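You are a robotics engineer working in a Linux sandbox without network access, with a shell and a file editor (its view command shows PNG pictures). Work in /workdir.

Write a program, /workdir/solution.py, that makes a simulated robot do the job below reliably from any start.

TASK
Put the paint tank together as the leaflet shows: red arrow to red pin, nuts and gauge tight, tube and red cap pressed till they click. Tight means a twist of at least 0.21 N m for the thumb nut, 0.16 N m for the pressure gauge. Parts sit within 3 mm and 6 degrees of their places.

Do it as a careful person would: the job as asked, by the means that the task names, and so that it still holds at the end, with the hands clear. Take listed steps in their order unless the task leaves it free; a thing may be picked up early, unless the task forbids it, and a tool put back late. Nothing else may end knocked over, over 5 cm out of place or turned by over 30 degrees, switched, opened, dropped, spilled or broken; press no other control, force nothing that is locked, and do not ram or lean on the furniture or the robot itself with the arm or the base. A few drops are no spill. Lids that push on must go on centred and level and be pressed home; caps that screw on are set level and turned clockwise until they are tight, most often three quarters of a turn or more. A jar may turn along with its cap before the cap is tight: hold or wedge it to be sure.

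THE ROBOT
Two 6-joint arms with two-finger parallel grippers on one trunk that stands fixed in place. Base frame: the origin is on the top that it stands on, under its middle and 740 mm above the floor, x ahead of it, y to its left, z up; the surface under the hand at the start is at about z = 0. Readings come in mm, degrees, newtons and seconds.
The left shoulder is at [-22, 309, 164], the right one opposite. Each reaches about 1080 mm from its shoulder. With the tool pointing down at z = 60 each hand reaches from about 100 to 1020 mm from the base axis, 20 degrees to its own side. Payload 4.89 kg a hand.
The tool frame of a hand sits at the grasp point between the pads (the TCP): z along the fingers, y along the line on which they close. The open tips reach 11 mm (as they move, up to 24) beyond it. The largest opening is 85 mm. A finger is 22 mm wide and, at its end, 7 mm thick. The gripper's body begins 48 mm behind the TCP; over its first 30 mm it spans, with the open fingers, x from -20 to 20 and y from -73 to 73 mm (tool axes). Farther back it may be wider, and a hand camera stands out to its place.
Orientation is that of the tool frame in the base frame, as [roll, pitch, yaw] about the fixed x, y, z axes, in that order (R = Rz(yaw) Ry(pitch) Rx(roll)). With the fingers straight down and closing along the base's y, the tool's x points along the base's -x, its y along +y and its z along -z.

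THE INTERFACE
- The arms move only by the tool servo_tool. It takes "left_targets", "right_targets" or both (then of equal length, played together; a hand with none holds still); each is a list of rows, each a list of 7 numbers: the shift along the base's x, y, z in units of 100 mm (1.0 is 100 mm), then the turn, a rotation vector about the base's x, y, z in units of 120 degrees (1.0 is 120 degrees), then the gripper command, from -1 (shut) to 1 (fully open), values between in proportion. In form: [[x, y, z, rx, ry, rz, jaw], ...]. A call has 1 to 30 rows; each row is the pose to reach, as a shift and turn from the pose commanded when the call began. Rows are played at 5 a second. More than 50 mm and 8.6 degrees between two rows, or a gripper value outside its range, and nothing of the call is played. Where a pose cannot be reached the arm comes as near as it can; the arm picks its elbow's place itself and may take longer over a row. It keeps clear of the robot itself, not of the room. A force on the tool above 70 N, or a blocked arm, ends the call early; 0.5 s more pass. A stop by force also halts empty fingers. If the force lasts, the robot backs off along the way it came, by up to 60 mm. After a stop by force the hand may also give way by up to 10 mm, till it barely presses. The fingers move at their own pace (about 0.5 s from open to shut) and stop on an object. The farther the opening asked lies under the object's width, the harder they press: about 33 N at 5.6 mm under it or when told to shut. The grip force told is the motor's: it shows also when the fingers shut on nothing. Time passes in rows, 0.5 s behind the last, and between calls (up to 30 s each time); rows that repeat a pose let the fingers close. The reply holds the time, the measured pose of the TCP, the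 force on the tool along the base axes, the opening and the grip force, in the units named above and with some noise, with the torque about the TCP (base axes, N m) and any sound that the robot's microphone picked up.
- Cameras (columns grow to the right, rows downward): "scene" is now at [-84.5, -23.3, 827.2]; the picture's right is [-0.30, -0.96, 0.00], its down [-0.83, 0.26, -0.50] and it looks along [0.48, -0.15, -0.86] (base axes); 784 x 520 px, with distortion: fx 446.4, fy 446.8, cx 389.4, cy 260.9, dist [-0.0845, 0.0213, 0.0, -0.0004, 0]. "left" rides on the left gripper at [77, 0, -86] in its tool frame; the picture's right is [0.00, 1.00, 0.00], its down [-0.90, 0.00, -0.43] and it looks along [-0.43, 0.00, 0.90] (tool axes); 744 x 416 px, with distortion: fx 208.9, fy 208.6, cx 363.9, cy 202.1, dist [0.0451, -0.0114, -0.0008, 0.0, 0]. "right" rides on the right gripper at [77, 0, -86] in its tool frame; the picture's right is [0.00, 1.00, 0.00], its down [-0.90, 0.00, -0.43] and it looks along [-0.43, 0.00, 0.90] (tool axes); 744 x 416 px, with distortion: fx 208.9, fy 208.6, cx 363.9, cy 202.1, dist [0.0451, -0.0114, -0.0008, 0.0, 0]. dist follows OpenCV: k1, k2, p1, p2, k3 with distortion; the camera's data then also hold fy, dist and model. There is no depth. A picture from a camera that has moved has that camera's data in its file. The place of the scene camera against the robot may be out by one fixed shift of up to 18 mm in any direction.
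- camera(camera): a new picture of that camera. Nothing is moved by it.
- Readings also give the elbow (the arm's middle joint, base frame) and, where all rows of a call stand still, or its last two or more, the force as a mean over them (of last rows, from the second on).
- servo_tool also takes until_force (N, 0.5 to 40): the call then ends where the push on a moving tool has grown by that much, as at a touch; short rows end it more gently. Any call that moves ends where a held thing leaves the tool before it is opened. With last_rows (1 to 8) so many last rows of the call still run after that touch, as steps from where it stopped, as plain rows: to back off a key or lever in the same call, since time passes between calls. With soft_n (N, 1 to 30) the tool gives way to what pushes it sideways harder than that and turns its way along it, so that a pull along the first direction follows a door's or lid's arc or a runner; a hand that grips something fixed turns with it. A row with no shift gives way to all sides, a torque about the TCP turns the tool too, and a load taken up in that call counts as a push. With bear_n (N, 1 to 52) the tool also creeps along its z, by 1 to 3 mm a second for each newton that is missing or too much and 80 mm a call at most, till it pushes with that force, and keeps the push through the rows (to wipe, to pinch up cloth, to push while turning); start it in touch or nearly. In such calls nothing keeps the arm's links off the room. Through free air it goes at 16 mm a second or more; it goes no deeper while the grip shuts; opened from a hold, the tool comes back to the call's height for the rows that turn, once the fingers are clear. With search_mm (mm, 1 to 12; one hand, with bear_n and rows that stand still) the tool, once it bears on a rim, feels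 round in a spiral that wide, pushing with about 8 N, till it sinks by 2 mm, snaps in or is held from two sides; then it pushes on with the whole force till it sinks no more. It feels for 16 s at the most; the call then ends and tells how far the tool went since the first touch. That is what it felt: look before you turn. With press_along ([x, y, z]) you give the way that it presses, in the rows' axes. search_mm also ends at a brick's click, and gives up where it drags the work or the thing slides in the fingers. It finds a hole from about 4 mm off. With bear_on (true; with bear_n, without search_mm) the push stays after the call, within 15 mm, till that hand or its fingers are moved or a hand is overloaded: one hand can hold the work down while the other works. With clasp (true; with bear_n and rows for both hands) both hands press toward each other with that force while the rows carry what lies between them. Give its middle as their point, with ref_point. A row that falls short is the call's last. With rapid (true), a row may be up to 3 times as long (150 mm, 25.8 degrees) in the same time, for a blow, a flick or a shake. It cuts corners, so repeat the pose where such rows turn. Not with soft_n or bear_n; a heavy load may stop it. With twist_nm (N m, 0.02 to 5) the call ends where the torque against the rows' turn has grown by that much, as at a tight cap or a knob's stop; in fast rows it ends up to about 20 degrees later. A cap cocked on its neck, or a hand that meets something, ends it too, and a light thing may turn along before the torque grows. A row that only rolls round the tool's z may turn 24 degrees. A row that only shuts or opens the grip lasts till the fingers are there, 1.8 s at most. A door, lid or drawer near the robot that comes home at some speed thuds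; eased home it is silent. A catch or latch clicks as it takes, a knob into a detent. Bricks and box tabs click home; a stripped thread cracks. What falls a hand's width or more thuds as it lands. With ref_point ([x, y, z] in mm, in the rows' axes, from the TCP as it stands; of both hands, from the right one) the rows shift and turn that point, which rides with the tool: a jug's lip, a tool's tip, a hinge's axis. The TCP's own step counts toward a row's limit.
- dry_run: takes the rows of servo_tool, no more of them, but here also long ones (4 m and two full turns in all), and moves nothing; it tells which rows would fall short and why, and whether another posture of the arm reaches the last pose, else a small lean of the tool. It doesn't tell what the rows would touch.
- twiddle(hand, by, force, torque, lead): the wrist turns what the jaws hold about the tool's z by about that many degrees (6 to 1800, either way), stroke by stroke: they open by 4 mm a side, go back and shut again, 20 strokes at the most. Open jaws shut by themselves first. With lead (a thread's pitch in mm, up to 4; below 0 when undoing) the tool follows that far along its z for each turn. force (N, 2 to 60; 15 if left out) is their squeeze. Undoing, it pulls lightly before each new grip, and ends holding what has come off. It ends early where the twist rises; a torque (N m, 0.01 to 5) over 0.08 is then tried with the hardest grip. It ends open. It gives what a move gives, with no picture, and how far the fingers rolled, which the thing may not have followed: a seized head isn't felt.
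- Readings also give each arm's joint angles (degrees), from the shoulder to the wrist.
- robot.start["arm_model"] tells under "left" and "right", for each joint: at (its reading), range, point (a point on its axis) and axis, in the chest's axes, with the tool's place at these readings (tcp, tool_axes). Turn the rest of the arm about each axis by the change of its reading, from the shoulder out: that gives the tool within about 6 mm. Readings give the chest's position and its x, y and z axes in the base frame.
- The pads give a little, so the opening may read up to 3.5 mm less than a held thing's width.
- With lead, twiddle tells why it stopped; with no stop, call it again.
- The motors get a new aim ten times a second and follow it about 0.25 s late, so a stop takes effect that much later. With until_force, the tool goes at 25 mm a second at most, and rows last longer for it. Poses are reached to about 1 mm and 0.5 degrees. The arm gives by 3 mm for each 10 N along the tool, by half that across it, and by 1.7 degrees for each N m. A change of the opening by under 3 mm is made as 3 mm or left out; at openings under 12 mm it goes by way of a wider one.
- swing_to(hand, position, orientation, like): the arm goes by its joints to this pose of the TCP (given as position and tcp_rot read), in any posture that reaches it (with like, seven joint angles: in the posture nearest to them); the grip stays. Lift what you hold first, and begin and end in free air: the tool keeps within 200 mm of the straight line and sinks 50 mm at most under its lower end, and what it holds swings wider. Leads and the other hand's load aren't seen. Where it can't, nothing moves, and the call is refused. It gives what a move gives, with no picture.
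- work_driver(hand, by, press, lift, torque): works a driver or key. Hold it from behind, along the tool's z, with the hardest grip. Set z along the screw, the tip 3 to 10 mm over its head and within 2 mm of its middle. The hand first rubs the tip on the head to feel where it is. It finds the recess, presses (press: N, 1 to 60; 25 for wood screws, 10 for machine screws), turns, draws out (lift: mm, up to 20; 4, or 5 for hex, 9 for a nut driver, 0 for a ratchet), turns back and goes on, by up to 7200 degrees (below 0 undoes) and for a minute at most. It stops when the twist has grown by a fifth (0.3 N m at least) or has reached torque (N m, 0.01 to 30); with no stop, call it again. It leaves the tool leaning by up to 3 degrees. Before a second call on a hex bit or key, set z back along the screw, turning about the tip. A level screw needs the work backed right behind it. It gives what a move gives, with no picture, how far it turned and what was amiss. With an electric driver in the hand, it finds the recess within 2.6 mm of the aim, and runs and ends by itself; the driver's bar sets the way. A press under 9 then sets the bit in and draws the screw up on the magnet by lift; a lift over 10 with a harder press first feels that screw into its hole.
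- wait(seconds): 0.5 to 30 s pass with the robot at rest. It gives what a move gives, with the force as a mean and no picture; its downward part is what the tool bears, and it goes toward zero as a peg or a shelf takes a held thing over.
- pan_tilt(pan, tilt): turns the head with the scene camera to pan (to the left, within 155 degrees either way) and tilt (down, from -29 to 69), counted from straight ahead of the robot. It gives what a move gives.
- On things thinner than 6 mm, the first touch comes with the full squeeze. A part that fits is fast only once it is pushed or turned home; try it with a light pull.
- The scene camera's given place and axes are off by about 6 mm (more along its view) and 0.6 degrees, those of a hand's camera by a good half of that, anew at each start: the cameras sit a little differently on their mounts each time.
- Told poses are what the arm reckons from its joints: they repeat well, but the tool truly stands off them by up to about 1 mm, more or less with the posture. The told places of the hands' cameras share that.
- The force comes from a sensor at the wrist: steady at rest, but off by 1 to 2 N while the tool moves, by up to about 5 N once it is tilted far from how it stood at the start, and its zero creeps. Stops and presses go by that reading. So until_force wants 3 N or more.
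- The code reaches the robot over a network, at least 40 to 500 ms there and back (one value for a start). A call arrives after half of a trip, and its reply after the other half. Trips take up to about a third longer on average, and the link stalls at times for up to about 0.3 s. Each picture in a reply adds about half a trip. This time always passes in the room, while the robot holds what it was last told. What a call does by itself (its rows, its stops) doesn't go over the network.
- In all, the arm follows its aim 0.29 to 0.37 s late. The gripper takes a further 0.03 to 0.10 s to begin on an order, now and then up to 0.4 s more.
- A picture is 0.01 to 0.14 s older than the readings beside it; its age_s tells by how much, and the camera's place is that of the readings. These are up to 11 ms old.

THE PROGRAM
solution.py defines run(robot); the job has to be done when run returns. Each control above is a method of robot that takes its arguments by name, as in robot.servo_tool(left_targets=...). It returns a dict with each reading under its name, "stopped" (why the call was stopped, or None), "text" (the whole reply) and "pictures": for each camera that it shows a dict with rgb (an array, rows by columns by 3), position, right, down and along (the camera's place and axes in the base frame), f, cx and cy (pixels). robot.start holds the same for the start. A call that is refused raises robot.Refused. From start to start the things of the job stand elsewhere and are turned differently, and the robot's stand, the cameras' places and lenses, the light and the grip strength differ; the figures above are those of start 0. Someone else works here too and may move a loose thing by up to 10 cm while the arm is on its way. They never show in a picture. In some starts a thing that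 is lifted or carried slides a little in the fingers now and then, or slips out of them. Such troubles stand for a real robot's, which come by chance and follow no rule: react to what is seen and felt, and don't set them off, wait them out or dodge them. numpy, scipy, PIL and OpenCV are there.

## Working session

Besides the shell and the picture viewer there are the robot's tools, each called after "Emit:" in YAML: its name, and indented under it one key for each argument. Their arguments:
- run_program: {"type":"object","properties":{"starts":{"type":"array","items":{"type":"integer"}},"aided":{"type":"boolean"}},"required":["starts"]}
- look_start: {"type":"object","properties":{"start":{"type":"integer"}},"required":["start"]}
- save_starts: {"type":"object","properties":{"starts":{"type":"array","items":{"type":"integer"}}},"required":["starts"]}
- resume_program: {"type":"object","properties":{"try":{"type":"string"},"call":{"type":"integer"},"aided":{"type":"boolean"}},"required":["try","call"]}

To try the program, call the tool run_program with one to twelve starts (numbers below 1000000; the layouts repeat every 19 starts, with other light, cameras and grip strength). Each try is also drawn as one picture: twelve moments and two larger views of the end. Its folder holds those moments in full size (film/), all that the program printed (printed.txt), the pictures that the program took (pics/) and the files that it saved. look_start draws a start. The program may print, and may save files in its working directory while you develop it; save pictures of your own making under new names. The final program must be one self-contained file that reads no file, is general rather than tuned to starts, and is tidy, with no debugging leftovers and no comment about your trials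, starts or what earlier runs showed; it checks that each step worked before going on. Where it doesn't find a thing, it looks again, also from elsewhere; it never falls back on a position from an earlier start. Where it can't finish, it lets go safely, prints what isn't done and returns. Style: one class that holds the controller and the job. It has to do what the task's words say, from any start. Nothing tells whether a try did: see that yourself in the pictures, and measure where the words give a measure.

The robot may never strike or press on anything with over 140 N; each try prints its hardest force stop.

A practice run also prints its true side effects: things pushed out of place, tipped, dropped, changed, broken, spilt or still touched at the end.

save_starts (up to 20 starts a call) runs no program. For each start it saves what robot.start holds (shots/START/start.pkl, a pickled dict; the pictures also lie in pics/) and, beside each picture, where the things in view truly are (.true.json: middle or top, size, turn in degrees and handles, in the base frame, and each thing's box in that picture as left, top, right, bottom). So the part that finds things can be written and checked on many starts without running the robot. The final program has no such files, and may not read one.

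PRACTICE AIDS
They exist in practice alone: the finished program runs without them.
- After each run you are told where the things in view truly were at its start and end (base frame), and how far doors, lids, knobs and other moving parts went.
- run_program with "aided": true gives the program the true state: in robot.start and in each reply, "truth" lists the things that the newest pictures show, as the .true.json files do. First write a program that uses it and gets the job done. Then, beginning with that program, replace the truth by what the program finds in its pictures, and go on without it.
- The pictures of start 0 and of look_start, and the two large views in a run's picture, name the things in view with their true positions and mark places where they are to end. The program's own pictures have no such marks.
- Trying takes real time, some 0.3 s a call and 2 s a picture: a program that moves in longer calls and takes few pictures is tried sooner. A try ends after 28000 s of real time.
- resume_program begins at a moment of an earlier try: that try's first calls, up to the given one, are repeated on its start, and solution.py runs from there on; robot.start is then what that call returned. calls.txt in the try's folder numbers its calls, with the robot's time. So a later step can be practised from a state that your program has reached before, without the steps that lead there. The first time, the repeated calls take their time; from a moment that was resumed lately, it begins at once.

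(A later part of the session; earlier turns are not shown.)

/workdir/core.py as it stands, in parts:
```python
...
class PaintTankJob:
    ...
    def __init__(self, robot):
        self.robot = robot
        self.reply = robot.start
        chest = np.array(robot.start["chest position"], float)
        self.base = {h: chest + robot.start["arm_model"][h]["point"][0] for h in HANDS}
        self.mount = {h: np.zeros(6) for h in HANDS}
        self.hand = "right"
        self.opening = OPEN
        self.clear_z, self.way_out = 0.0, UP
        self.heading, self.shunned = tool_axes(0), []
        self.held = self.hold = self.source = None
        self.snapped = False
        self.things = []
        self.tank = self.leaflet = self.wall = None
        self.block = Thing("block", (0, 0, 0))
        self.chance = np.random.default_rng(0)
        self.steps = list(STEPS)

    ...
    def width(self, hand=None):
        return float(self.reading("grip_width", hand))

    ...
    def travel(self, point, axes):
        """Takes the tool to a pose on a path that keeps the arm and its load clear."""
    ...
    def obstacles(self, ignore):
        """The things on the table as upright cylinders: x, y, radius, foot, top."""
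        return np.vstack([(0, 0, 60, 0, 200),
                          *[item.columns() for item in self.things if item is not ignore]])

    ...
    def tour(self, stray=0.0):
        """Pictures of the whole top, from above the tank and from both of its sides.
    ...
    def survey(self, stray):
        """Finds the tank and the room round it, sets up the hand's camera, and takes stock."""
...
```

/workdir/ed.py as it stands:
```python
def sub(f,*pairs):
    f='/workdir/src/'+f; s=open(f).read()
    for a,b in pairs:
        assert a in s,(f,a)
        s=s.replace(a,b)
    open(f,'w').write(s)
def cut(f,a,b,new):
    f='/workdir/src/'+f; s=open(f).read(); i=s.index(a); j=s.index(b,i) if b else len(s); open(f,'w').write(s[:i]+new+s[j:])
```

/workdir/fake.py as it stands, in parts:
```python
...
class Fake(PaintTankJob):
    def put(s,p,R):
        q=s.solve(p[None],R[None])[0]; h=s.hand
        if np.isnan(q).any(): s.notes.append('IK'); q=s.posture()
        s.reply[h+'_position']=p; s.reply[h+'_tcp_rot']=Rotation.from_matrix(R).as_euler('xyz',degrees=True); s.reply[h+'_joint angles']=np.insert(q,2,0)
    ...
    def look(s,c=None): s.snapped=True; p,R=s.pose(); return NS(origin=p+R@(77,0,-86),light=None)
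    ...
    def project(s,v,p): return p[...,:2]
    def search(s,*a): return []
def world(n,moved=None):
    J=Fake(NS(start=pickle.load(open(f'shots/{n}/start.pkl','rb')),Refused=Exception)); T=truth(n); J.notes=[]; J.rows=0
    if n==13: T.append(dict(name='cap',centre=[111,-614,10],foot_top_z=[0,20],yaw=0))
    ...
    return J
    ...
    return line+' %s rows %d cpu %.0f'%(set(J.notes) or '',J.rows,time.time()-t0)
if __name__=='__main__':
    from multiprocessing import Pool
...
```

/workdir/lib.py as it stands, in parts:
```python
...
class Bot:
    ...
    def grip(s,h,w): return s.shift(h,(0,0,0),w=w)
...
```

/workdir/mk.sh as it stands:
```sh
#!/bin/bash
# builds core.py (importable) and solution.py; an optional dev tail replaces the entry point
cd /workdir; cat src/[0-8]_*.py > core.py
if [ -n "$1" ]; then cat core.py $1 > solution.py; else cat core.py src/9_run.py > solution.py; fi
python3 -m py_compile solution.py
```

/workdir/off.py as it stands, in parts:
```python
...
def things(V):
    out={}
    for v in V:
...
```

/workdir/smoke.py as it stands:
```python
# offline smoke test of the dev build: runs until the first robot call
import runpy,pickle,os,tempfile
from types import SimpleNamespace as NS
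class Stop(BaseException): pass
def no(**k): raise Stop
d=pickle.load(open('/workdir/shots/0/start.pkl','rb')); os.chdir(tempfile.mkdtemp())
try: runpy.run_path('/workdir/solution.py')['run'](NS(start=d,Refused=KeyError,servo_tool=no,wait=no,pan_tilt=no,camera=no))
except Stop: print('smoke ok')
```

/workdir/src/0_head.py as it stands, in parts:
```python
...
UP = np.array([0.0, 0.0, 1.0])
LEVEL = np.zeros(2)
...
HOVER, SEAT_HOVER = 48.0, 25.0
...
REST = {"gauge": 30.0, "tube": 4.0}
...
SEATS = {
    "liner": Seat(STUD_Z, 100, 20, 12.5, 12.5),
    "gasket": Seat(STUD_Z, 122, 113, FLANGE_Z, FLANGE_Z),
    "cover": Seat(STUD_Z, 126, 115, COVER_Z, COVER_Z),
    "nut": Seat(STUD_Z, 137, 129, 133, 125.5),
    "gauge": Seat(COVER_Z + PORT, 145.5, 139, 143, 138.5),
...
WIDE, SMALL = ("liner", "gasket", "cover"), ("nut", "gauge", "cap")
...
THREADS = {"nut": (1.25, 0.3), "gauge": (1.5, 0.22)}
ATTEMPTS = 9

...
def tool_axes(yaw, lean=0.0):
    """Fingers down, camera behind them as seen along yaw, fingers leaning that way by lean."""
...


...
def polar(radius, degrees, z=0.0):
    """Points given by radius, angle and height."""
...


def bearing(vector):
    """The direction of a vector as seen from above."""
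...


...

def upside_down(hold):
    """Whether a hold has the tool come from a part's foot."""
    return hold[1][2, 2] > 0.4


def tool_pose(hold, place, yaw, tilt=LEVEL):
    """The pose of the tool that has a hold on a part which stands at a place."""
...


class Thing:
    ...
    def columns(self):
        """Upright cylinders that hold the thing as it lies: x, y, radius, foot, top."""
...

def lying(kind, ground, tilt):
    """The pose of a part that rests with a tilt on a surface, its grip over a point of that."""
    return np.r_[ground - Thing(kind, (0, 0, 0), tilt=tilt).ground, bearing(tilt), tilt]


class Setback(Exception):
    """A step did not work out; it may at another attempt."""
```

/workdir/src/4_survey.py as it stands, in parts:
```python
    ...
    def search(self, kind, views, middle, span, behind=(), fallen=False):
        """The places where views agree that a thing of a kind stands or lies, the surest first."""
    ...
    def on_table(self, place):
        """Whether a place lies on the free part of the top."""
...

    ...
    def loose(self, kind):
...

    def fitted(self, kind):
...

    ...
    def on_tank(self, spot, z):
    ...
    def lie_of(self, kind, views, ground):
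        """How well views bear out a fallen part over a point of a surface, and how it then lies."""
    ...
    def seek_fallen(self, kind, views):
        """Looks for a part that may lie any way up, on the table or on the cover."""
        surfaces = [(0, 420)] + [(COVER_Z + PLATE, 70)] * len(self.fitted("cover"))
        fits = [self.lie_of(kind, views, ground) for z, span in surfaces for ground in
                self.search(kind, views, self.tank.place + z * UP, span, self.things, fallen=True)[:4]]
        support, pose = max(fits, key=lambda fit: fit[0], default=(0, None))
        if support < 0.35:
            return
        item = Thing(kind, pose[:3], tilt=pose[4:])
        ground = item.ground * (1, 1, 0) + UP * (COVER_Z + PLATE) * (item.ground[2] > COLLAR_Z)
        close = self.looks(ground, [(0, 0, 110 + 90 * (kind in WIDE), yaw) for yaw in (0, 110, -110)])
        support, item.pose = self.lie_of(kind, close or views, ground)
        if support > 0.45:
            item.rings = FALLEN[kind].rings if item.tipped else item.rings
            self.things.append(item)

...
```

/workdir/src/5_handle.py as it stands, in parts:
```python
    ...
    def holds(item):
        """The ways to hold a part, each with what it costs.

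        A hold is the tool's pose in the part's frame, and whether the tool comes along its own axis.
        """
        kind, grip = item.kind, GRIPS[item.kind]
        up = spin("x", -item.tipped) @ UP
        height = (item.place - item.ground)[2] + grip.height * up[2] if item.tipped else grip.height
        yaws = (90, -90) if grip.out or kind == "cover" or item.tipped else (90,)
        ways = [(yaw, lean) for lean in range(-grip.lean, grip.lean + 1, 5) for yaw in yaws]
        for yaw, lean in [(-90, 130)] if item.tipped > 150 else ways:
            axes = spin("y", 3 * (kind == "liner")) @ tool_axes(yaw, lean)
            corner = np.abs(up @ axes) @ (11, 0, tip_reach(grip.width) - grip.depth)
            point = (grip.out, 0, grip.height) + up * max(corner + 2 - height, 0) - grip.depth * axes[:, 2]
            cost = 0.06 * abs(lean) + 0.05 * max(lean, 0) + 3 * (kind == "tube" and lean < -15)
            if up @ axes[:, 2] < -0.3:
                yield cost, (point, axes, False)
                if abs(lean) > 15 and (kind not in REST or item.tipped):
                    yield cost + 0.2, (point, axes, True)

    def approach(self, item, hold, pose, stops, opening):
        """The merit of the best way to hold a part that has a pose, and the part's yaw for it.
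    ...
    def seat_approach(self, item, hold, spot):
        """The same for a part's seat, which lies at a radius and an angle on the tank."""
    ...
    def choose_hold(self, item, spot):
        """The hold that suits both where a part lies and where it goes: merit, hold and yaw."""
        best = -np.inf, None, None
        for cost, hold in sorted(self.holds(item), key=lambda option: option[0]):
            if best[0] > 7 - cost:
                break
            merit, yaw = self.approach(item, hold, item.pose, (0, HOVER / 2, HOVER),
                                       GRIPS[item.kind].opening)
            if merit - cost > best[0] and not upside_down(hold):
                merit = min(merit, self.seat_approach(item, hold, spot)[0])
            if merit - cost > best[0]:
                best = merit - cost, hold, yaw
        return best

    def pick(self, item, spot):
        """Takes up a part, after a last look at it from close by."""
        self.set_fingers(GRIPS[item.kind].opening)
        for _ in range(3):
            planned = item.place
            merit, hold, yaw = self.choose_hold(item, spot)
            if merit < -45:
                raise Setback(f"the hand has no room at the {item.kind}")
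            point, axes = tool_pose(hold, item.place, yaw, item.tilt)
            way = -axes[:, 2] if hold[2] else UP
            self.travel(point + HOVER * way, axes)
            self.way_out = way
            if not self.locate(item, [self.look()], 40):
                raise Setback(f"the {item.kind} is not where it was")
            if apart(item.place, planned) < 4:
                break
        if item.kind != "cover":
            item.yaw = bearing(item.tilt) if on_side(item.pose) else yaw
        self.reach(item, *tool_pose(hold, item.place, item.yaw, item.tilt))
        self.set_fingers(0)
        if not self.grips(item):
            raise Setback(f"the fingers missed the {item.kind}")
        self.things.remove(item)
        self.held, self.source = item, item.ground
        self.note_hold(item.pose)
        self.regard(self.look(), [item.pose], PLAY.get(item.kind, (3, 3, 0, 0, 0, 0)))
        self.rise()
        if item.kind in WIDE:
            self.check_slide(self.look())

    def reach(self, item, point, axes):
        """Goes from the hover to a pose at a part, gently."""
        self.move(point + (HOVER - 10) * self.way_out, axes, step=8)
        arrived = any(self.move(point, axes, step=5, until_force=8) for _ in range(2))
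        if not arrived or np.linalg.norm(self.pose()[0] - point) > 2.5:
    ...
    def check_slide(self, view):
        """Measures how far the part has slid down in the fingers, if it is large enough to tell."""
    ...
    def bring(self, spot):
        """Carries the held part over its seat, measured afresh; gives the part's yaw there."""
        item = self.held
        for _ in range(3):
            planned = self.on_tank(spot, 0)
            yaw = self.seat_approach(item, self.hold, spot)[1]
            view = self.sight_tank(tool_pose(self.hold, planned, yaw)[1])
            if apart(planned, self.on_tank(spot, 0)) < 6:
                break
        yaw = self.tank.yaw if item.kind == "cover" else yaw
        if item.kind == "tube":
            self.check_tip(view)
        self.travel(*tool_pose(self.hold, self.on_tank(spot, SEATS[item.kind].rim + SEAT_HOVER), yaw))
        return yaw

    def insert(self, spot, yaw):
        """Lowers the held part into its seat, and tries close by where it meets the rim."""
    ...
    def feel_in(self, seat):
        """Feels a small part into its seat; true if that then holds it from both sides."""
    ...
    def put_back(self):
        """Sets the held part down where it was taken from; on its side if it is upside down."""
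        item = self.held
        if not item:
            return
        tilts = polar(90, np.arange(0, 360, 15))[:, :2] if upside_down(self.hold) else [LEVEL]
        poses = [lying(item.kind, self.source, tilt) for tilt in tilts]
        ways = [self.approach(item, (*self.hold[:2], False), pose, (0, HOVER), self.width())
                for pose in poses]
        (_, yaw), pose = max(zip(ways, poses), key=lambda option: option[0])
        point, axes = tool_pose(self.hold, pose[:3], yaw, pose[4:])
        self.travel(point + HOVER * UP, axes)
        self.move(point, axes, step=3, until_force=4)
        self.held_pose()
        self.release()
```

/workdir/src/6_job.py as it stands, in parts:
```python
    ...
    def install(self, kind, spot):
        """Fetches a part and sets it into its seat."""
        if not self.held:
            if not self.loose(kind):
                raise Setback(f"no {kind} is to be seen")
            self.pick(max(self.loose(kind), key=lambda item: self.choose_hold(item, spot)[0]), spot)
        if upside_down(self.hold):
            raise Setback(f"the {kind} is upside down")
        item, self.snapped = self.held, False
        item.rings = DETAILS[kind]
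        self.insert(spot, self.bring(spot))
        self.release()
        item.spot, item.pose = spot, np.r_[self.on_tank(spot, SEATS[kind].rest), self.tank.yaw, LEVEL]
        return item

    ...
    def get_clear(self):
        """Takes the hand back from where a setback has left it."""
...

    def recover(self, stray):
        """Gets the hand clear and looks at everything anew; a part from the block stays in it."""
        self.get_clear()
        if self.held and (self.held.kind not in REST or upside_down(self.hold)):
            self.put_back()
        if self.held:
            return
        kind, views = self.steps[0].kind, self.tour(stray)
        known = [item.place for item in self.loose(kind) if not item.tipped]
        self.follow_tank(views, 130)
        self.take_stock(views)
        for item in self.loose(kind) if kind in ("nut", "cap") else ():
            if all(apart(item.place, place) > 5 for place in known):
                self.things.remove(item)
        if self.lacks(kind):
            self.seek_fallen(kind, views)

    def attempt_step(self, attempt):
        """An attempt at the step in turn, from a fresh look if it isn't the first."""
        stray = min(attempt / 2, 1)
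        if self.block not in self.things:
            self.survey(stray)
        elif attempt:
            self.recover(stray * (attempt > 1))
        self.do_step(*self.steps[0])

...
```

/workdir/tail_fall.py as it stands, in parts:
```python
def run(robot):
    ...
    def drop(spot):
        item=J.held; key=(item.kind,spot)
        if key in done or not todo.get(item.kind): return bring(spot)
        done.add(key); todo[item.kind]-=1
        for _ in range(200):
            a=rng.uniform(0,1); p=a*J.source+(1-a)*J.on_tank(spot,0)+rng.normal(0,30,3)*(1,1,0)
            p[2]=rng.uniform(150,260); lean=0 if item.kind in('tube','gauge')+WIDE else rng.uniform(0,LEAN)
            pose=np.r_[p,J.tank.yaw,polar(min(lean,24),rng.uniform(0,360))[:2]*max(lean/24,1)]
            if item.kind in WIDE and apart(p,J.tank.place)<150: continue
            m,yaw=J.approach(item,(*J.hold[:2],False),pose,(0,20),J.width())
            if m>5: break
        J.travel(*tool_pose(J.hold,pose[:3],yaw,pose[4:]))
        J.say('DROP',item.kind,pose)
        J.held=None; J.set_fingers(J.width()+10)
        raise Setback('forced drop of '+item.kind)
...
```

```bash
cd /workdir && cat > /tmp/e.py <<'E'
from ed import *
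sub('0_head.py',('''def upside_down(hold):
    """Whether a hold has the tool come from a part's foot."""
    return hold[1][2, 2] > 0.4


''',''),
('''def lying(kind, ground, tilt):''','''def lying(kind, ground, tilt, yaw=0.0):'''),
('.ground, bearing(tilt), tilt]','.ground, yaw, tilt]'),
('self.held = self.hold = self.source = None','self.held = self.hold = self.source = self.clearing = None'),
('ATTEMPTS = 9','''# The merit under which a hold would take the robot into something.
NO_ROOM = -45
ATTEMPTS = 9'''))
sub('4_survey.py',('''        fits = [self.lie_of(kind, views, ground) for z, span in surfaces for ground in
                self.search(kind, views, self.tank.place + z * UP, span, self.things, fallen=True)[:4]]
''','''        fits = [self.lie_of(kind, views, ground) for z, span in surfaces for fallen in (False, True)
                for ground in self.search(kind, views, self.tank.place + z * UP, span, self.things,
                                          fallen)[:1 + 3 * fallen]]
'''))
sub('5_handle.py',
('''        ways = [(yaw, lean) for lean in range(-grip.lean, grip.lean + 1, 5) for yaw in yaws]
''','''        leans = [*range(-grip.lean, grip.lean + 1, 5), *(-120, -90, 90, 120) * bool(item.tipped)]
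        ways = [(yaw, lean) for lean in leans for yaw in yaws]
'''),
('''            if merit - cost > best[0] and not upside_down(hold):
                merit = min(merit, self.seat_approach(item, hold, spot)[0])
''','''            if merit - cost > best[0]:
                at_seat = self.seat_approach(item, hold, spot)[0]
                # A part that has tipped over may as well be set down and taken anew.
                merit = min(merit, max(at_seat, 0) if item.tipped else at_seat)
'''),
('if merit < -45:','if merit < NO_ROOM:'),
('''        self.held, self.source = item, item.ground
''','''        self.held, self.source, tipped = item, item.ground, item.tipped
        if item.kind in WIDE and self.source[2] < 20:
            self.clearing = self.source
'''),
('''            self.check_slide(self.look())

    def reach(''','''            self.check_slide(self.look())
        if tipped and self.seat_approach(item, self.hold, spot)[0] < 0:
            self.put_back()
            raise Setback(f"the {item.kind} has to be taken anew")

    def reach('''),
('''            yaw = self.seat_approach(item, self.hold, spot)[1]
''','''            merit, yaw = self.seat_approach(item, self.hold, spot)
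            if merit < NO_ROOM:
                raise Setback(f"the hand has no room at the {item.kind}'s seat")
'''))
cut('5_handle.py','''        """Sets the held part down where''','        self.travel(point + HOVER * UP, axes)','''        """Sets the held part down where it was taken from, or else where a wide part has been."""
        item = self.held
        if not item:
            return
        upright = [(6 * (self.source[2] > 20), self.source, LEVEL), (3, self.clearing, LEVEL)]
        sideways = [(15, self.clearing, polar(90, heading)[:2]) for heading in range(0, 360, 15)]
        options = []
        for cost, ground, tilt in upright * (item.kind != "tube") + sideways * (item.kind not in WIDE):
            pose = lying(item.kind, ground, tilt, item.yaw)
            merit, yaw = self.approach(item, (*self.hold[:2], False), pose, (0, HOVER), self.width())
            options.append((merit - cost, tool_pose(self.hold, pose[:3], yaw, tilt)))
        point, axes = max(options, key=lambda option: option[0])[1]
''')
sub('6_job.py',('''        if upside_down(self.hold):
            raise Setback(f"the {kind} is upside down")
''',''),
('(self.held.kind not in REST or upside_down(self.hold))','self.held.kind not in REST'))
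E
python /tmp/e.py; ./mk.sh /tmp/tail.py; cat > t_holds.py <<'E'
"""kinematic test of the holds on fallen parts"""
from fake import *
rng=np.random.default_rng(1)
def trial(n):
    out=[]
    for kind,angle in (('nut',90),('nut',180),('cap',90),('cap',180),('gauge',49),('gauge',180),('gauge',90),('tube',88),('tube',88)):
        J=world(n); rng=np.random.default_rng(n*100+len(out))
        J.clearing=J.loose('cover')[0].place.copy()
        while J.steps[0].kind!=kind:
            k,spot,_=J.steps.pop(0)
            if not [t for t in J.fitted(k) if t.spot==spot]:
                it=J.loose(k)[0]; it.spot,it.pose=spot,np.r_[J.on_tank(spot,SEATS[k].home),J.tank.yaw,0,0]
        spot=J.steps[0].spot; it=J.loose(kind)[0]; src=it.place.copy(); J.things.remove(it)
        for _ in range(999):
            g=(J.tank.place+rng.uniform()*(src-J.tank.place)+rng.normal(0,60,3))*(1,1,0)
            it.pose=lying(kind,g,polar(angle,rng.uniform(0,360))[:2]); C=it.columns(); O=J.obstacles(None); O=O[O[:,3]<40]
            if J.on_table(g) and (np.hypot(C[:,None,0]-O[:,0],C[:,None,1]-O[:,1])>C[:,None,2]+O[:,2]).all(): break
        J.things.append(it); J.put(J.tank.place+(45,0,330),tool_axes(0)); s='%s%d@%d,%d:'%(kind,angle,*(g-J.tank.place)[:2])
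        for a in range(3):
            m=J.choose_hold(it,spot)[0]
            try:
                J.pick(it,spot); s+=' %.0f/%.0f'%(m,np.degrees(np.arccos(-J.hold[1][2,2]))); J.insert(spot,J.bring(spot)); s+=' OK'; break
            except Setback as e:
                s+=' %.0f'%m+(' anew>%.0f'%it.tipped if 'anew' in str(e) else ' <%s>'%e)
                if 'anew' not in str(e): break
        out.append(s)
    return '%d: '%n+' | '.join(out)
if __name__=='__main__':
    from multiprocessing import Pool
    with Pool(2) as p:
        for l in p.imap(trial,[int(a) for a in sys.argv[1:]]): print(l,flush=True)
E
python - <<'E'
s=open('/workdir/fake.py').read()
s=s.replace("    def search(s,*a): return []","    def search(s,*a): return []\n    def feel_in(s,seat): return True")
open('/workdir/fake.py','w').write(s)
E
time OMP_NUM_THREADS=1 python t_holds.py 0 1 2 3 5 6
```

```text
0: nut90@-141,84: 3/50 OK | nut180@-121,65: -8/130 -8 <the tank is not to be seen> | cap90@-54,-112: -51 <the hand has no room at the cap> | cap180@-160,-3: -8/130 -8 <the tank is not to be seen> | gauge49@129,-185: 4/50 OK | gauge180@39,-258: -8/130 -8 <the tank is not to be seen> | gauge90@108,45: 2/40 OK | tube88@151,-222: -0/55 OK | tube88@-10,-189: -2502 <the hand has no room at the tube>
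1: nut90@127,111: -19/70 OK | nut180@2,109: -8/130 -8 <the tank is not to be seen> | cap90@96,37: -123 <the hand has no room at the cap> | cap180@-141,0: -8/130 -8 <the tank is not to be seen> | gauge49@210,-275: -37/60 OK | gauge180@141,-99: -8/130 -8 <the tank is not to be seen> | gauge90@87,-82: 3/55 OK | tube88@-1,-234: -1/60 OK | tube88@151,-185: -1/60 OK
2: nut90@59,-78: -34/25 OK | nut180@102,-104: -8/130 -8 <the tank is not to be seen> | cap90@-104,-88: -110 <the hand has no room at the cap> | cap180@-158,4: -8/130 -8 <the tank is not to be seen> | gauge49@-18,-163: 7/0 OK | gauge180@184,-182: -8/130 -8 <the tank is not to be seen> | gauge90@62,-198: -2/60 OK | tube88@142,-102: 0/50 OK | tube88@111,-233: -49 <the hand has no room at the tube>
3: nut90@-81,181: 2/70 OK | nut180@-111,0: -8/130 -8 <the tank is not to be seen> | cap90@-176,-123: 4/25 OK | cap180@-82,-57: -15/130 -15 <the tank is not to be seen> | gauge49@73,-171: 6/0 OK | gauge180@64,-150: -8/130 -8 <the tank is not to be seen> | gauge90@2,-112: -133 <the hand has no room at the gauge> | tube88@188,-186: -23/60 OK | tube88@106,-80: -124 <the hand has no room at the tube>
5: nut90@-154,102: 4/25 OK | nut180@-164,193: -7/130 -7 <the tank is not to be seen> | cap90@-105,-48: -122 <the hand has no room at the cap> | cap180@0,-189: -8/130 -8 <the tank is not to be seen> | gauge49@-23,-237: -168 <the hand has no room at the gauge> | gauge180@-53,-222: -11/130 -11 <the tank is not to be seen> | gauge90@-43,-210: -159 <the hand has no room at the gauge> | tube88@121,5: 4/20 OK | tube88@10,-201: 3/25 OK
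6: nut90@-80,236: -2501 <the hand has no room at the nut> | nut180@-39,204: -8/130 -8 <the tank is not to be seen> | cap90@14,-173: -146 <the hand has no room at the cap> | cap180@-20,-345: -8/130 -8 <the tank is not to be seen> | gauge49@122,-177: 5/35 OK | gauge180@-78,-69: -35/130 -35 <the tank is not to be seen> | gauge90@137,-252: -72 <the hand has no room at the gauge> | tube88@62,-290: 2/35 OK | tube88@117,-271: -106 <the hand has no room at the tube>Traceback (most recent call last):
  File "/tmp/e.py", line 2, in <module>
    sub('0_head.py',('''def upside_down(hold):
    ~~~^^^^^^^^^^^^^^^^^^^^^^^^^^^^^^^^^^^^^^^
        """Whether a hold has the tool come from a part's foot."""
        ^^^^^^^^^^^^^^^^^^^^^^^^^^^^^^^^^^^^^^^^^^^^^^^^^^^^^^^^^^
    ...<8 lines>...
    NO_ROOM = -45
    ^^^^^^^^^^^^^
    ATTEMPTS = 9'''))
    ^^^^^^^^^^^^^^^^^
  File "/workdir/ed.py", line 4, in sub
    assert a in s,(f,a)
           ^^^^^^
AssertionError: ('/workdir/src/0_head.py', 'self.held = self.hold = self.source = None')

real	0m28.219s
user	0m50.689s
sys	0m0.236s
```

```bash
cd /workdir && python - <<'E'
s=open('/tmp/e.py').read()
s=s.replace("""('self.held = self.hold = self.source = None','self.held = self.hold = self.source = self.clearing = None'),\n""","")
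s+="""sub('1_motion.py',('self.held = self.hold = self.source = None','self.held = self.hold = self.source = self.clearing = None'))\n"""
open('/tmp/e.py','w').write(s)
E
python /tmp/e.py; ./mk.sh /tmp/tail.py;  time OMP_NUM_THREADS=1 python t_holds.py 0 1 2 3 5 6
```

```text
0: nut90@-141,84: 3/50 OK | nut180@-121,65: -14 anew>90 3/55 OK | cap90@-54,-112: -13 anew>90 1/90 OK | cap180@-160,-3: -14 anew>90 3/65 OK | gauge49@129,-185: 4/50 OK | gauge180@39,-258: -14 anew>90 3/55 OK | gauge90@108,45: 2/40 OK | tube88@151,-222: -0/55 OK | tube88@-10,-189: -8 anew>90 -8 anew>90 -8 anew>90
1: nut90@127,111: -7 anew>90 -5 anew>90 -5 anew>90 | nut180@2,109: -14 anew>90 3/55 OK | cap90@96,37: -22 anew>90 3/55 OK | cap180@-141,0: -14 anew>90 3/55 OK | gauge49@210,-275: -37/60 OK | gauge180@141,-99: -14 anew>90 3/55 OK | gauge90@87,-82: 3/55 OK | tube88@-1,-234: -1/60 OK | tube88@151,-185: -1/60 OK
2: nut90@59,-78: -34/25 OK | nut180@102,-104: -14 anew>90 3/60 OK | cap90@-104,-88: -110 <the hand has no room at the cap> | cap180@-158,4: -14 anew>90 3/55 OK | gauge49@-18,-163: 7/0 OK | gauge180@184,-182: -14 anew>90 3/60 OK | gauge90@62,-198: 1/90 OK | tube88@142,-102: 0/50 OK | tube88@111,-233: -8 anew>90 -8 anew>90 -8 anew>90
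3: nut90@-81,181: 2/70 OK | nut180@-111,0: -14 anew>90 3/30 OK | cap90@-176,-123: 4/25 OK | cap180@-82,-57: -15 anew>90 3/30 OK | gauge49@73,-171: 6/0 OK | gauge180@64,-150: -14 anew>90 1/45 OK | gauge90@2,-112: -13 anew>90 3/55 OK | tube88@188,-186: -10 anew>90 3/25 OK | tube88@106,-80: -13 anew>90 3/30 OK
5: nut90@-154,102: 4/25 OK | nut180@-164,193: -14 anew>90 2/65 OK | cap90@-105,-48: -122 <the hand has no room at the cap> | cap180@0,-189: -14 anew>90 2/65 OK | gauge49@-23,-237: -12/90 OK | gauge180@-53,-222: -14 anew>90 2/60 OK | gauge90@-43,-210: -159 <the hand has no room at the gauge> | tube88@121,5: 4/20 OK | tube88@10,-201: 3/25 OK
6: nut90@-80,236: -5 anew>90 2/70 OK | nut180@-39,204: -14 anew>90 3/30 OK | cap90@14,-173: 0/90 OK | cap180@-20,-345: -14 anew>90 2/70 OK | gauge49@122,-177: 5/35 OK | gauge180@-78,-69: -35 anew>90 2/45 OK | gauge90@137,-252: -10 anew>90 2/40 OK | tube88@62,-290: 2/35 OK | tube88@117,-271: -8 anew>90 -8 anew>90 -8 anew>90/workdir/core.py:358: UserWarning: Gimbal lock detected. Setting third angle to zero since it is not possible to uniquely determine all angles.
  if not self.play(points[rows] - points[start], turn_between(frames[start], frames[rows])):
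/workdir/core.py:331: UserWarning: Gimbal lock detected. Setting third angle to zero since it is not possible to uniquely determine all angles.
  if not self.play(share * by, share * turn, **options):
/workdir/core.py:358: UserWarning: Gimbal lock detected. Setting third angle to zero since it is not possible to uniquely determine all angles.
  if not self.play(points[rows] - points[start], turn_between(frames[start], frames[rows])):
/workdir/core.py:331: UserWarning: Gimbal lock detected. Setting third angle to zero since it is not possible to uniquely determine all angles.
  if not self.play(share * by, share * turn, **options):

real	1m7.997s
user	1m58.142s
sys	0m0.203s
```

```bash
cd /workdir && cat > /tmp/e.py <<'E'
from ed import *
cut('5_handle.py','''        upright = [(6''','        self.travel(point + HOVER * UP, axes)','''        upright = [(6 * (self.source[2] > 20), self.source, LEVEL), (3, self.clearing, LEVEL)]
        sideways = [(15, self.clearing, polar(90, heading)[:2]) for heading in range(0, 360, 20)]
        best, yaw = -np.inf, item.yaw
        for cost, ground, tilt in upright * (item.kind != "tube") + sideways * (item.kind not in WIDE):
            item.pose = lying(item.kind, ground, tilt, yaw)
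            merit, turn = self.approach(item, (*self.hold[:2], False), item.pose, (0, HOVER), self.width())
            if item.tipped and merit - cost > best:
                merit = min(merit, self.choose_hold(item, self.steps[0].spot)[0])
            if merit - cost > best:
                best, (point, axes) = merit - cost, tool_pose(self.hold, item.place, turn, tilt)
''')
E
python /tmp/e.py; ./mk.sh /tmp/tail.py;  time OMP_NUM_THREADS=1 python t_holds.py 0 1 2 6 2>/dev/null
```

```text
0: nut90@-141,84: 3/50 OK | nut180@-121,65: -14 anew>90 3/55 OK | cap90@-54,-112: -13 anew>90 3/50 OK | cap180@-160,-3: -14 anew>90 3/55 OK | gauge49@129,-185: 4/50 OK | gauge180@39,-258: -14 anew>90 3/55 OK | gauge90@108,45: 2/40 OK | tube88@151,-222: -0/55 OK | tube88@-10,-189: -8 anew>90 3/25 OK
1: nut90@127,111: -7 anew>90 3/55 OK | nut180@2,109: -14 anew>90 3/55 OK | cap90@96,37: -22 anew>90 3/55 OK | cap180@-141,0: -14 <no clear path for the arm> | gauge49@210,-275: -37/60 OK | gauge180@141,-99: -14 anew>90 3/55 OK | gauge90@87,-82: 3/55 OK | tube88@-1,-234: -1/60 OK | tube88@151,-185: -1/60 OK
2: nut90@59,-78: -34/25 OK | nut180@102,-104: -14 anew>90 3/30 OK | cap90@-104,-88: -110 <the hand has no room at the cap> | cap180@-158,4: -14 anew>90 4/25 OK | gauge49@-18,-163: 7/0 OK | gauge180@184,-182: -14 anew>90 4/20 OK | gauge90@62,-198: 1/90 OK | tube88@142,-102: 0/50 OK | tube88@111,-233: -8 anew>90 3/25 OK
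6: nut90@-80,236: -5 anew>90 4/25 OK | nut180@-39,204: -14 anew>90 4/25 OK | cap90@14,-173: 0/90 OK | cap180@-20,-345: -14 anew>90 4/25 OK | gauge49@122,-177: 5/35 OK | gauge180@-78,-69: -35 anew>90 4/20 OK | gauge90@137,-252: -10 anew>90 4/20 OK | tube88@62,-290: 2/35 OK | tube88@117,-271: -8 anew>90 4/25 OK
real	1m28.780s
user	2m33.655s
sys	0m0.501s
```

```bash
cd /workdir && cat > /tmp/e.py <<'E'
from ed import *
sub('6_job.py',('''    def recover(self, stray):
        """Gets the hand clear and looks at everything anew; a part from the block stays in it."""
        self.get_clear()
        if self.held and self.held.kind not in REST:
''','''    def recover(self, attempt):
        """Gets the hand clear and looks at everything anew; a part from the block stays in it a while."""
        self.get_clear()
        if self.held and (self.held.kind not in REST or attempt % 3 == 0):
'''),('self.steps[0].kind, self.tour(stray)','self.steps[0].kind, self.tour(stray=attempt > 1)'),
('''        stray = min(attempt / 2, 1)
        if self.block not in self.things:
            self.survey(stray)
        elif attempt:
            self.recover(stray * (attempt > 1))
''','''        if self.block not in self.things:
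            self.survey(stray=min(attempt / 2, 1))
        elif attempt:
            self.recover(attempt)
'''))
E
python /tmp/e.py; sed -i "s/lean=0 if item.kind in('tube','gauge')+WIDE else rng.uniform(0,LEAN)/lean=0 if item.kind in('tube',)+WIDE else rng.uniform(20,60) if item.kind=='gauge' else rng.uniform(70,LEAN)/" tail_fall.py; (echo "DROPS=dict(nut=2,gauge=1,tube=1,cap=1); LEAN=110"; cat tail_fall.py) > /tmp/tail.py; ./mk.sh /tmp/tail.py; python smoke.py
```

```text
smoke ok
```

Emit:
run_program:
  starts: [48,50,52,55]
  aided: true

```text
start 48: the program ran to its end; ended at 1930 s after 822 calls; force stops 0; side effects: none; picture: runs/032_start48/film.png
truly, at the start (base frame, mm): tank liner middle [461.0, -354.0, 51.0], turned 84.0 degrees; rubber gasket middle [235.0, -358.0, 4.0], turned -99.0 degrees; tank cover middle [361.0, 87.0, 20.0], turned 108.0 degrees; thumb nut middle [124.0, -124.0, 8.0], turned 4.0 degrees; thumb nut middle [131.0, 46.0, 8.0], turned 156.0 degrees; thumb nut middle [473.0, -235.0, 8.0], turned 114.0 degrees; thumb nut middle [488.0, -98.0, 8.0], turned 171.0 degrees; pressure gauge middle [447.0, -478.0, 49.0], turned -92.0 degrees; pickup tube middle [517.0, -481.0, 77.0], turned -92.0 degrees; regulator cap middle [185.0, -495.0, 10.0], turned 64.0 degrees; leaflet middle [642.0, -145.0, 133.0], turned -90.0 degrees; paint tank middle [328.0, -145.0, 71.0], turned -90.0 degrees; fitting block middle [482.0, -480.0, 20.0], turned -92.0 degrees
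truly, at the end (base frame, mm): tank liner middle [328.0, -145.0, 63.0], turned -174.0 degrees; tank cover middle [326.0, -145.0, 140.0], turned -91.0 degrees; thumb nut middle [384.0, -90.0, 141.0], turned -24.0 degrees; thumb nut middle [383.0, -202.0, 141.0], turned 28.0 degrees; thumb nut middle [272.0, -89.0, 141.0], turned -20.0 degrees; thumb nut middle [271.0, -201.0, 141.0], turned -113.0 degrees; pressure gauge middle [364.0, -120.0, 145.0], turned -137.0 degrees; pickup tube middle [516.0, -481.0, 77.0], turned -92.0 degrees; regulator cap middle [185.0, -495.0, 10.0], turned 64.0 degrees; mangled spike middle [438.0, 460.0, 46.0], turned -90.0 degrees; mangled spike middle [258.0, 460.0, 46.0], turned -90.0 degrees; short shutter middle [348.0, 600.0, 67.0], turned -90.0 degrees; paint tank middle [328.0, -145.0, 71.0], turned -91.0 degrees
setback: forced drop of nut
setback: forced drop of nut
setback: the hand doesn't get to the nut
setback: the nut has to be taken anew
setback: forced drop of gauge
setback: the hand doesn't get to the gauge
setback: the hand doesn't get to the gauge
setback: the hand doesn't get to the gauge
setback: the hand doesn't get to the gauge
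setback: the hand doesn't get to the gauge
setback: the hand doesn't get to the gauge
setback: the hand doesn't get to the gauge
setback: the hand doesn't get to the gauge
not done: gauge (tighten), tube (press), cap (press)

start 50: the program ran to its end; ended at 1438 s after 657 calls; force stops 0; side effects: none; picture: runs/032_start50/film.png
truly, at the start (base frame, mm): tank liner middle [460.0, -331.0, 51.0], turned -83.0 degrees; rubber gasket middle [234.0, -373.0, 4.0], turned -101.0 degrees; tank cover middle [433.0, 75.0, 20.0], turned -90.0 degrees; thumb nut middle [164.0, 125.0, 8.0], turned 110.0 degrees; thumb nut middle [202.0, 7.0, 8.0], turned 120.0 degrees; thumb nut middle [261.0, 112.0, 8.0], turned -38.0 degrees; thumb nut middle [309.0, 123.0, 8.0], turned 91.0 degrees; pressure gauge middle [459.0, -492.0, 49.0], turned -77.0 degrees; pickup tube middle [527.0, -476.0, 77.0], turned -77.0 degrees; regulator cap middle [323.0, -508.0, 10.0], turned 142.0 degrees; fitting block middle [493.0, -484.0, 20.0], turned -77.0 degrees; paint tank middle [328.0, -145.0, 71.0], turned -90.0 degrees; leaflet middle [649.0, -119.0, 133.0], turned -90.0 degrees
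truly, at the end (base frame, mm): tank liner middle [328.0, -145.0, 63.0], turned -5.0 degrees; rubber gasket middle [328.0, -145.0, 116.0], turned -45.0 degrees; tank cover middle [328.0, -145.0, 140.0], turned -90.0 degrees; thumb nut middle [384.0, -201.0, 141.0], turned 53.0 degrees; thumb nut middle [55.0, 137.0, 13.0], turned -10.0 degrees; thumb nut middle [272.0, -201.0, 141.0], turned -87.0 degrees; thumb nut middle [384.0, -89.0, 141.0], turned -81.0 degrees; pressure gauge middle [459.0, -492.0, 49.0], turned -77.0 degrees; pickup tube middle [527.0, -476.0, 77.0], turned -77.0 degrees; regulator cap middle [323.0, -508.0, 10.0], turned 142.0 degrees; mangled spike middle [438.0, 460.0, 46.0], turned -90.0 degrees; mangled spike middle [258.0, 460.0, 46.0], turned -90.0 degrees; short shutter middle [348.0, 600.0, 67.0], turned -90.0 degrees; paint tank middle [328.0, -145.0, 71.0], turned -90.0 degrees
setback: the cover has left the fingers
setback: forced drop of nut
setback: forced drop of nut
setback: the hand has no room at the nut
setback: the hand has no room at the nut
setback: the hand has no room at the nut
setback: the hand has no room at the nut
setback: the hand has no room at the nut
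setback: the hand has no room at the nut
setback: the hand has no room at the nut
setback: the hand has no room at the nut
setback: the hand has no room at the nut
not done: nut (run_down), nut (tighten), nut (tighten), nut (tighten), nut (tighten), gauge (tighten), tube (press), cap (press)

start 52: the program ran to its end; ended at 1304 s after 593 calls; force stops 0; side effects: none; picture: runs/032_start52/film.png
truly, at the start (base frame, mm): tank liner middle [450.0, -529.0, 51.0], turned -177.0 degrees; rubber gasket middle [211.0, -571.0, 4.0], turned 66.0 degrees; tank cover middle [421.0, -109.0, 20.0], turned -93.0 degrees; thumb nut middle [159.0, -206.0, 8.0], turned 72.0 degrees; thumb nut middle [488.0, -243.0, 8.0], turned 107.0 degrees; thumb nut middle [193.0, -379.0, 8.0], turned -46.0 degrees; thumb nut middle [170.0, -127.0, 8.0], turned -116.0 degrees; pressure gauge middle [392.0, -664.0, 49.0], turned -83.0 degrees; pickup tube middle [462.0, -656.0, 77.0], turned -83.0 degrees; regulator cap middle [504.0, -389.0, 10.0], turned 5.0 degrees; fitting block middle [427.0, -660.0, 20.0], turned -83.0 degrees; paint tank middle [328.0, -345.0, 71.0], turned -90.0 degrees; leaflet middle [641.0, -363.0, 133.0], turned -92.0 degrees; red scrap tray middle [378.0, 85.0, 14.0], turned -90.0 degrees
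truly, at the end (base frame, mm): tank liner middle [328.0, -345.0, 63.0], turned -152.0 degrees; rubber gasket middle [329.0, -345.0, 116.0], turned 60.0 degrees; tank cover middle [329.0, -345.0, 140.0], turned -91.0 degrees; thumb nut middle [385.0, -290.0, 141.0], turned 160.0 degrees; thumb nut middle [372.0, -275.0, 11.0], turned -78.0 degrees; thumb nut middle [384.0, -401.0, 141.0], turned -162.0 degrees; thumb nut middle [272.0, -401.0, 141.0], turned 166.0 degrees; pressure gauge middle [392.0, -664.0, 49.0], turned -83.0 degrees; pickup tube middle [462.0, -656.0, 77.0], turned -83.0 degrees; regulator cap middle [504.0, -389.0, 10.0], turned 5.0 degrees; short shutter middle [348.0, 400.0, 67.0], turned -90.0 degrees; paint tank middle [328.0, -345.0, 71.0], turned -90.0 degrees; mangled spike middle [438.0, 260.0, 46.0], turned -90.0 degrees; leaflet middle [642.0, 400.0, 133.0], turned -90.0 degrees; mangled spike middle [258.0, 260.0, 46.0], turned -90.0 degrees; leaflet middle [641.0, -363.0, 133.0], turned -92.0 degrees
setback: forced drop of nut
setback: forced drop of nut
setback: no nut is to be seen
setback: no nut is to be seen
setback: no nut is to be seen
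setback: no nut is to be seen
setback: no nut is to be seen
setback: no nut is to be seen
setback: no nut is to be seen
setback: no nut is to be seen
setback: no nut is to be seen
not done: nut (run_down), nut (tighten), nut (tighten), nut (tighten), nut (tighten), gauge (tighten), tube (press), cap (press)

start 55: the program ran to its end; ended at 2023 s after 889 calls; force stops 0; side effects: none; picture: runs/032_start55/film.png
truly, at the start (base frame, mm): tank liner middle [454.0, -323.0, 51.0], turned -88.0 degrees; rubber gasket middle [266.0, -333.0, 4.0], turned -85.0 degrees; tank cover middle [433.0, 75.0, 20.0], turned -90.0 degrees; thumb nut middle [247.0, 53.0, 8.0], turned 39.0 degrees; thumb nut middle [306.0, 3.0, 8.0], turned 9.0 degrees; thumb nut middle [171.0, 123.0, 8.0], turned 109.0 degrees; thumb nut middle [271.0, 158.0, 8.0], turned 108.0 degrees; pressure gauge middle [473.0, -452.0, 49.0], turned -84.0 degrees; pickup tube middle [543.0, -445.0, 77.0], turned -84.0 degrees; regulator cap middle [237.0, -455.0, 10.0], turned -60.0 degrees; leaflet middle [642.0, -145.0, 133.0], turned -90.0 degrees; fitting block middle [508.0, -448.0, 20.0], turned -84.0 degrees; paint tank middle [328.0, -145.0, 71.0], turned -90.0 degrees
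truly, at the end (base frame, mm): tank liner middle [328.0, -146.0, 63.0], turned -14.0 degrees; rubber gasket middle [328.0, -146.0, 116.0], turned -135.0 degrees; tank cover middle [328.0, -146.0, 140.0], turned -90.0 degrees; thumb nut middle [272.0, -201.0, 141.0], turned -10.0 degrees; thumb nut middle [384.0, -201.0, 141.0], turned 26.0 degrees; thumb nut middle [383.0, -89.0, 141.0], turned 127.0 degrees; thumb nut middle [271.0, -89.0, 141.0], turned -88.0 degrees; pressure gauge middle [329.0, -193.0, 161.0], turned 150.0 degrees; pickup tube middle [328.0, -146.0, 97.0], turned -93.0 degrees; regulator cap middle [328.0, -99.0, 158.0], turned -164.0 degrees; mangled spike middle [438.0, 460.0, 46.0], turned -90.0 degrees; mangled spike middle [258.0, 460.0, 46.0], turned -90.0 degrees; short shutter middle [348.0, 600.0, 67.0], turned -90.0 degrees; paint tank middle [327.0, -145.0, 71.0], turned -90.0 degrees
setback: forced drop of nut
setback: forced drop of nut
setback: the nut has to be taken anew
setback: the hand doesn't get to the nut
setback: the hand doesn't get to the nut
setback: no nut is to be seen
setback: forced drop of gauge
setback: forced drop of tube
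setback: the tube has to be taken anew
setback: forced drop of cap
setback: the hand doesn't get to the cap
```

```bash
cd /workdir; python brief.py 032_start48 032_start50 032_start52 032_start55 | grep -v -E "^(liner|gasket|  tighten)" | cut -c1-260
```

```text
== 032_start48

cover c81 lean-0 w24.0. foot120.1 z119.2 off [-0.1 -0.2]
nut c109 lean-10 w28.1 DROP SEEK LIE  0.70 [ 287.9 -187.3 141. ] tilt 180
nut c162 lean-5 w26.9. felt False [-0.1 -3.9 0.6 -0.1] z 140.4. felt True [-0.3 -7.4 3.4 -1. ] z 134.0 foot134. z134.8 off [0. 0.2]
nut c197 lean-0 w28.1 DROP <heard: thud c209> SEEK LIE  0.72 [241.1 -49.6 0. ] tilt 0
nut c249 lean-15 w26.9. felt True [-0.3 -4.4 3.4 0.3] z 135.0 foot135. z132.2 off [1.7 0.1]
nut c277.. !!("the hand doesnt get to the nut") SEEK LIE  0.78 [ 289.6 -185.7 141. ] tilt 180
nut c324 lean10 w28.1. felt True [-0.3 -4.1 3.9 0.5] z 134.6 foot134.6 z134.7 off [ 0.2 -0.5]
nut c351 BACK !!(the nut has to be taken anew) SEEK LIE  0.72 [371.4 80.3 13.9] tilt 91
nut c406 lean-50 w28.1. felt True [ 0.3 -4.9 4.7 1.1] z 136.4 foot136.4 z132.9 off [ 0.2 -1.5]
gauge c433 lean-25 w41.7 DROP SEEK LIE  0.59 [ 365.1 -118.9 162. ] tilt 180
gauge c486.. !!("the hand doesnt get to the gauge") SEEK LIE  0.61 [ 365. -118.7 162. ] tilt 180
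gauge c532.. !!("the hand doesnt get to the gauge") SEEK LIE  0.62 [ 363.4 -120.7 162. ] tilt 180
gauge c578.. !!("the hand doesnt get to the gauge") SEEK LIE  0.64 [ 363. -120.5 162. ] tilt 180
gauge c624.. !!("the hand doesnt get to the gauge") SEEK LIE  0.61 [ 363.1 -120.6 162. ] tilt 180
gauge c670.. !!("the hand doesnt get to the gauge") SEEK LIE  0.57 [ 363.4 -120.5 162. ] tilt 180
gauge c719.. !!("the hand doesnt get to the gauge") SEEK LIE  0.58 [ 363.2 -121. 162. ] tilt 180
gauge c766.. !!("the hand doesnt get to the gauge") SEEK LIE  0.59 [ 363.1 -120.8 162. ] tilt 180
gauge c812.. !!("the hand doesnt get to the gauge") BACK
== 032_start50

cover c81 !!(the cover has left the fingers)
cover c120 lean-0 w23.9. foot120.5 z119.4 off [-0.1 -0.1]
nut c146 lean-10 w27.7 DROP <heard: thud c158> SEEK LIE  0.79 [389.6 97.1 0. ] tilt 0
nut c198 lean-10 w28.1. felt True [-2.5 -7.2 -0.2 -2.3] z 136.7 foot136.7 z133.4 off [ 0.4 -0.7]
nut c225 lean-0 w27.4 DROP <heard: thud c238> SEEK LIE  0.65 [ 53. 131.4 9.2] tilt 66
nut c277 lean-0 w27.7. felt True [ 0.3 -5.1 4.6 -0. ] z 133.5 foot133.5 z133.5 off [0.1 0.2]
nut c304 lean0 w27.7. felt True [-0.3 -8.1 4.3 -0.5] z 133.3 foot133.3 z134. off [ 0.2 -0.1]
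nut c330 !!(the hand has no room at the nut) SEEK LIE  0.63 [ 53.2 129.8 13.5] tilt 90
nut c370 !!(the hand has no room at the nut) SEEK LIE  0.61 [ 53.3 129.8 13.6] tilt 90
nut c410 !!(the hand has no room at the nut) SEEK LIE  0.63 [ 53.2 129.7 13.5] tilt 89
nut c450 !!(the hand has no room at the nut) SEEK LIE  0.59 [ 52.9 129.9 12.8] tilt 91
nut c491 !!(the hand has no room at the nut) SEEK LIE  0.64 [ 53.3 129.7 13.4] tilt 89
nut c532 !!(the hand has no room at the nut) SEEK LIE  0.60 [ 53.2 129.8 13.8] tilt 90
nut c572 !!(the hand has no room at the nut) SEEK LIE  0.62 [ 53.2 129.8 13.3] tilt 89
nut c612 !!(the hand has no room at the nut) SEEK LIE  0.59 [ 52.9 131.5 9.1] tilt 66
nut c653 !!(the hand has no room at the nut) BACK
== 032_start52

cover c81 lean-0 w23.9. foot120.9 z119.5 off [-0. -0.1]
nut c107 lean0 w28.1 DROP <heard: thud c120> SEEK LIE  0.16 [ 371.9 -274.1 0. ] tilt 0
nut c161 lean-0 w28.1. felt True [ 0.1 -5.5 3.1 0.3] z 135.3 foot135.3 z132.5 off [-0. -1.5]
nut c188 lean-10 w27.1 DROP <heard: thud c200> SEEK LIE  0.77 [496.7 8.7 12.9] tilt 90
nut c240 lean-55 w28.1. felt True [-2.2 -8.7 2.2 -2. ] z 135.3 foot135.3 z131.5 off [0. 0.]
nut c269 lean-65 w27.1. felt True [-3.5 -9.7 2. -3.3] z 132.9 foot132.9 z133.1 off [0.2 0.1] SEEK LIE  0.17 [ 373.3 -272.9 16. ] tilt 180 SEEK LIE  0.18 [ 372. -275.1 0. ] tilt 0 SEEK LIE  0.14 [ 371.4 -274.6 0. ] tilt 0 SEEK LIE  0.33 [300.1 32.1 0. ] tilt 0 
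== 032_start55

cover c81 lean-0 w23.9. foot120.6 z119.6 off [-0.1 -0.1]
nut c108 lean-10 w28.1 DROP SEEK LIE  0.83 [ 289.3 -163.7 141. ] tilt 180
nut c160 lean-5 w28.1. felt True [ 0.6 -5.7 3.1 0.7] z 135.1 foot135.1 z131.3 off [ 0.1 -0.2]
nut c188 lean-0 w27.5 DROP <heard: thud c200> SEEK LIE  0.83 [ 289. -163.6 141. ] tilt 180
nut c240 BACK !!(the nut has to be taken anew) SEEK LIE  0.71 [364.4 17.3 0. ] tilt 0
nut c294.. !!("the hand doesnt get to the nut") SEEK LIE  0.74 [431. 86.3 12.6] tilt 90
nut c340.. !!("the hand doesnt get to the nut") SEEK LIE  0.74 [393.4 15.5 0. ] tilt 0
nut c386 lean-0 w27.5. felt True [ 0.2 -5.1 4.6 0.2] z 133.5 foot133.5 z131.6 off [ 1.1 -0.5]
nut c412 lean0 w28.1. felt True [ 0.5 -2.5 4.4 0.8] z 134.7 foot134.7 z131.5 off [ 0.1 -1.4] SEEK LIE  0.70 [430.9 86.2 12.8] tilt 90
nut c479 lean-60 w28.1. felt True [ 0.2 -7.1 4.5 0.6] z 132.6 foot132.6 z133.3 off [0.1 0.1]
gauge c506 lean-20 w41.6 DROP <heard: thud c518> SEEK LIE  0.67 [ 362.7 -266.2 20.1] tilt 91
gauge c558 lean-90 w41.6. felt False [1. 1. 2.4 1.5] z 152.7.. felt False [1.7 1.5 2. 1.1] z 152.9. felt True [ 1.1 -2.2 4.9 1.3] z 148.4 foot148.4 z141.3 off [0.1 0.5]
tube c605 lean20 w18.0 DROP <heard: thud c618> SEEK LIE  0.71 [ 517.2 -290. 3.3] tilt 87
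tube c657 BACK !!(the tube has to be taken anew) SEEK LIE  0.70 [516.5 -24.3 3.6] tilt 88
tube c713 lean20 w17.6 foot32.4 z24.5 off [-0. 0.1]. <heard: snap c751>
cap c752 lean-25 w27.5 DROP <heard: thud c765> SEEK LIE  0.81 [ 450.1 -393.9 14. ] tilt 91
cap c805.. !!("the hand doesnt get to the cap") SEEK LIE  0.82 [ 450. -393.8 13.3] tilt 89
cap c851 lean-70 w26.8. felt True [ 1.4 -0.9 5.5 -0.2] z 149.1 foot149.1 z146.7 off [-0.1 0.3]. <heard: snap c886> BACK
```

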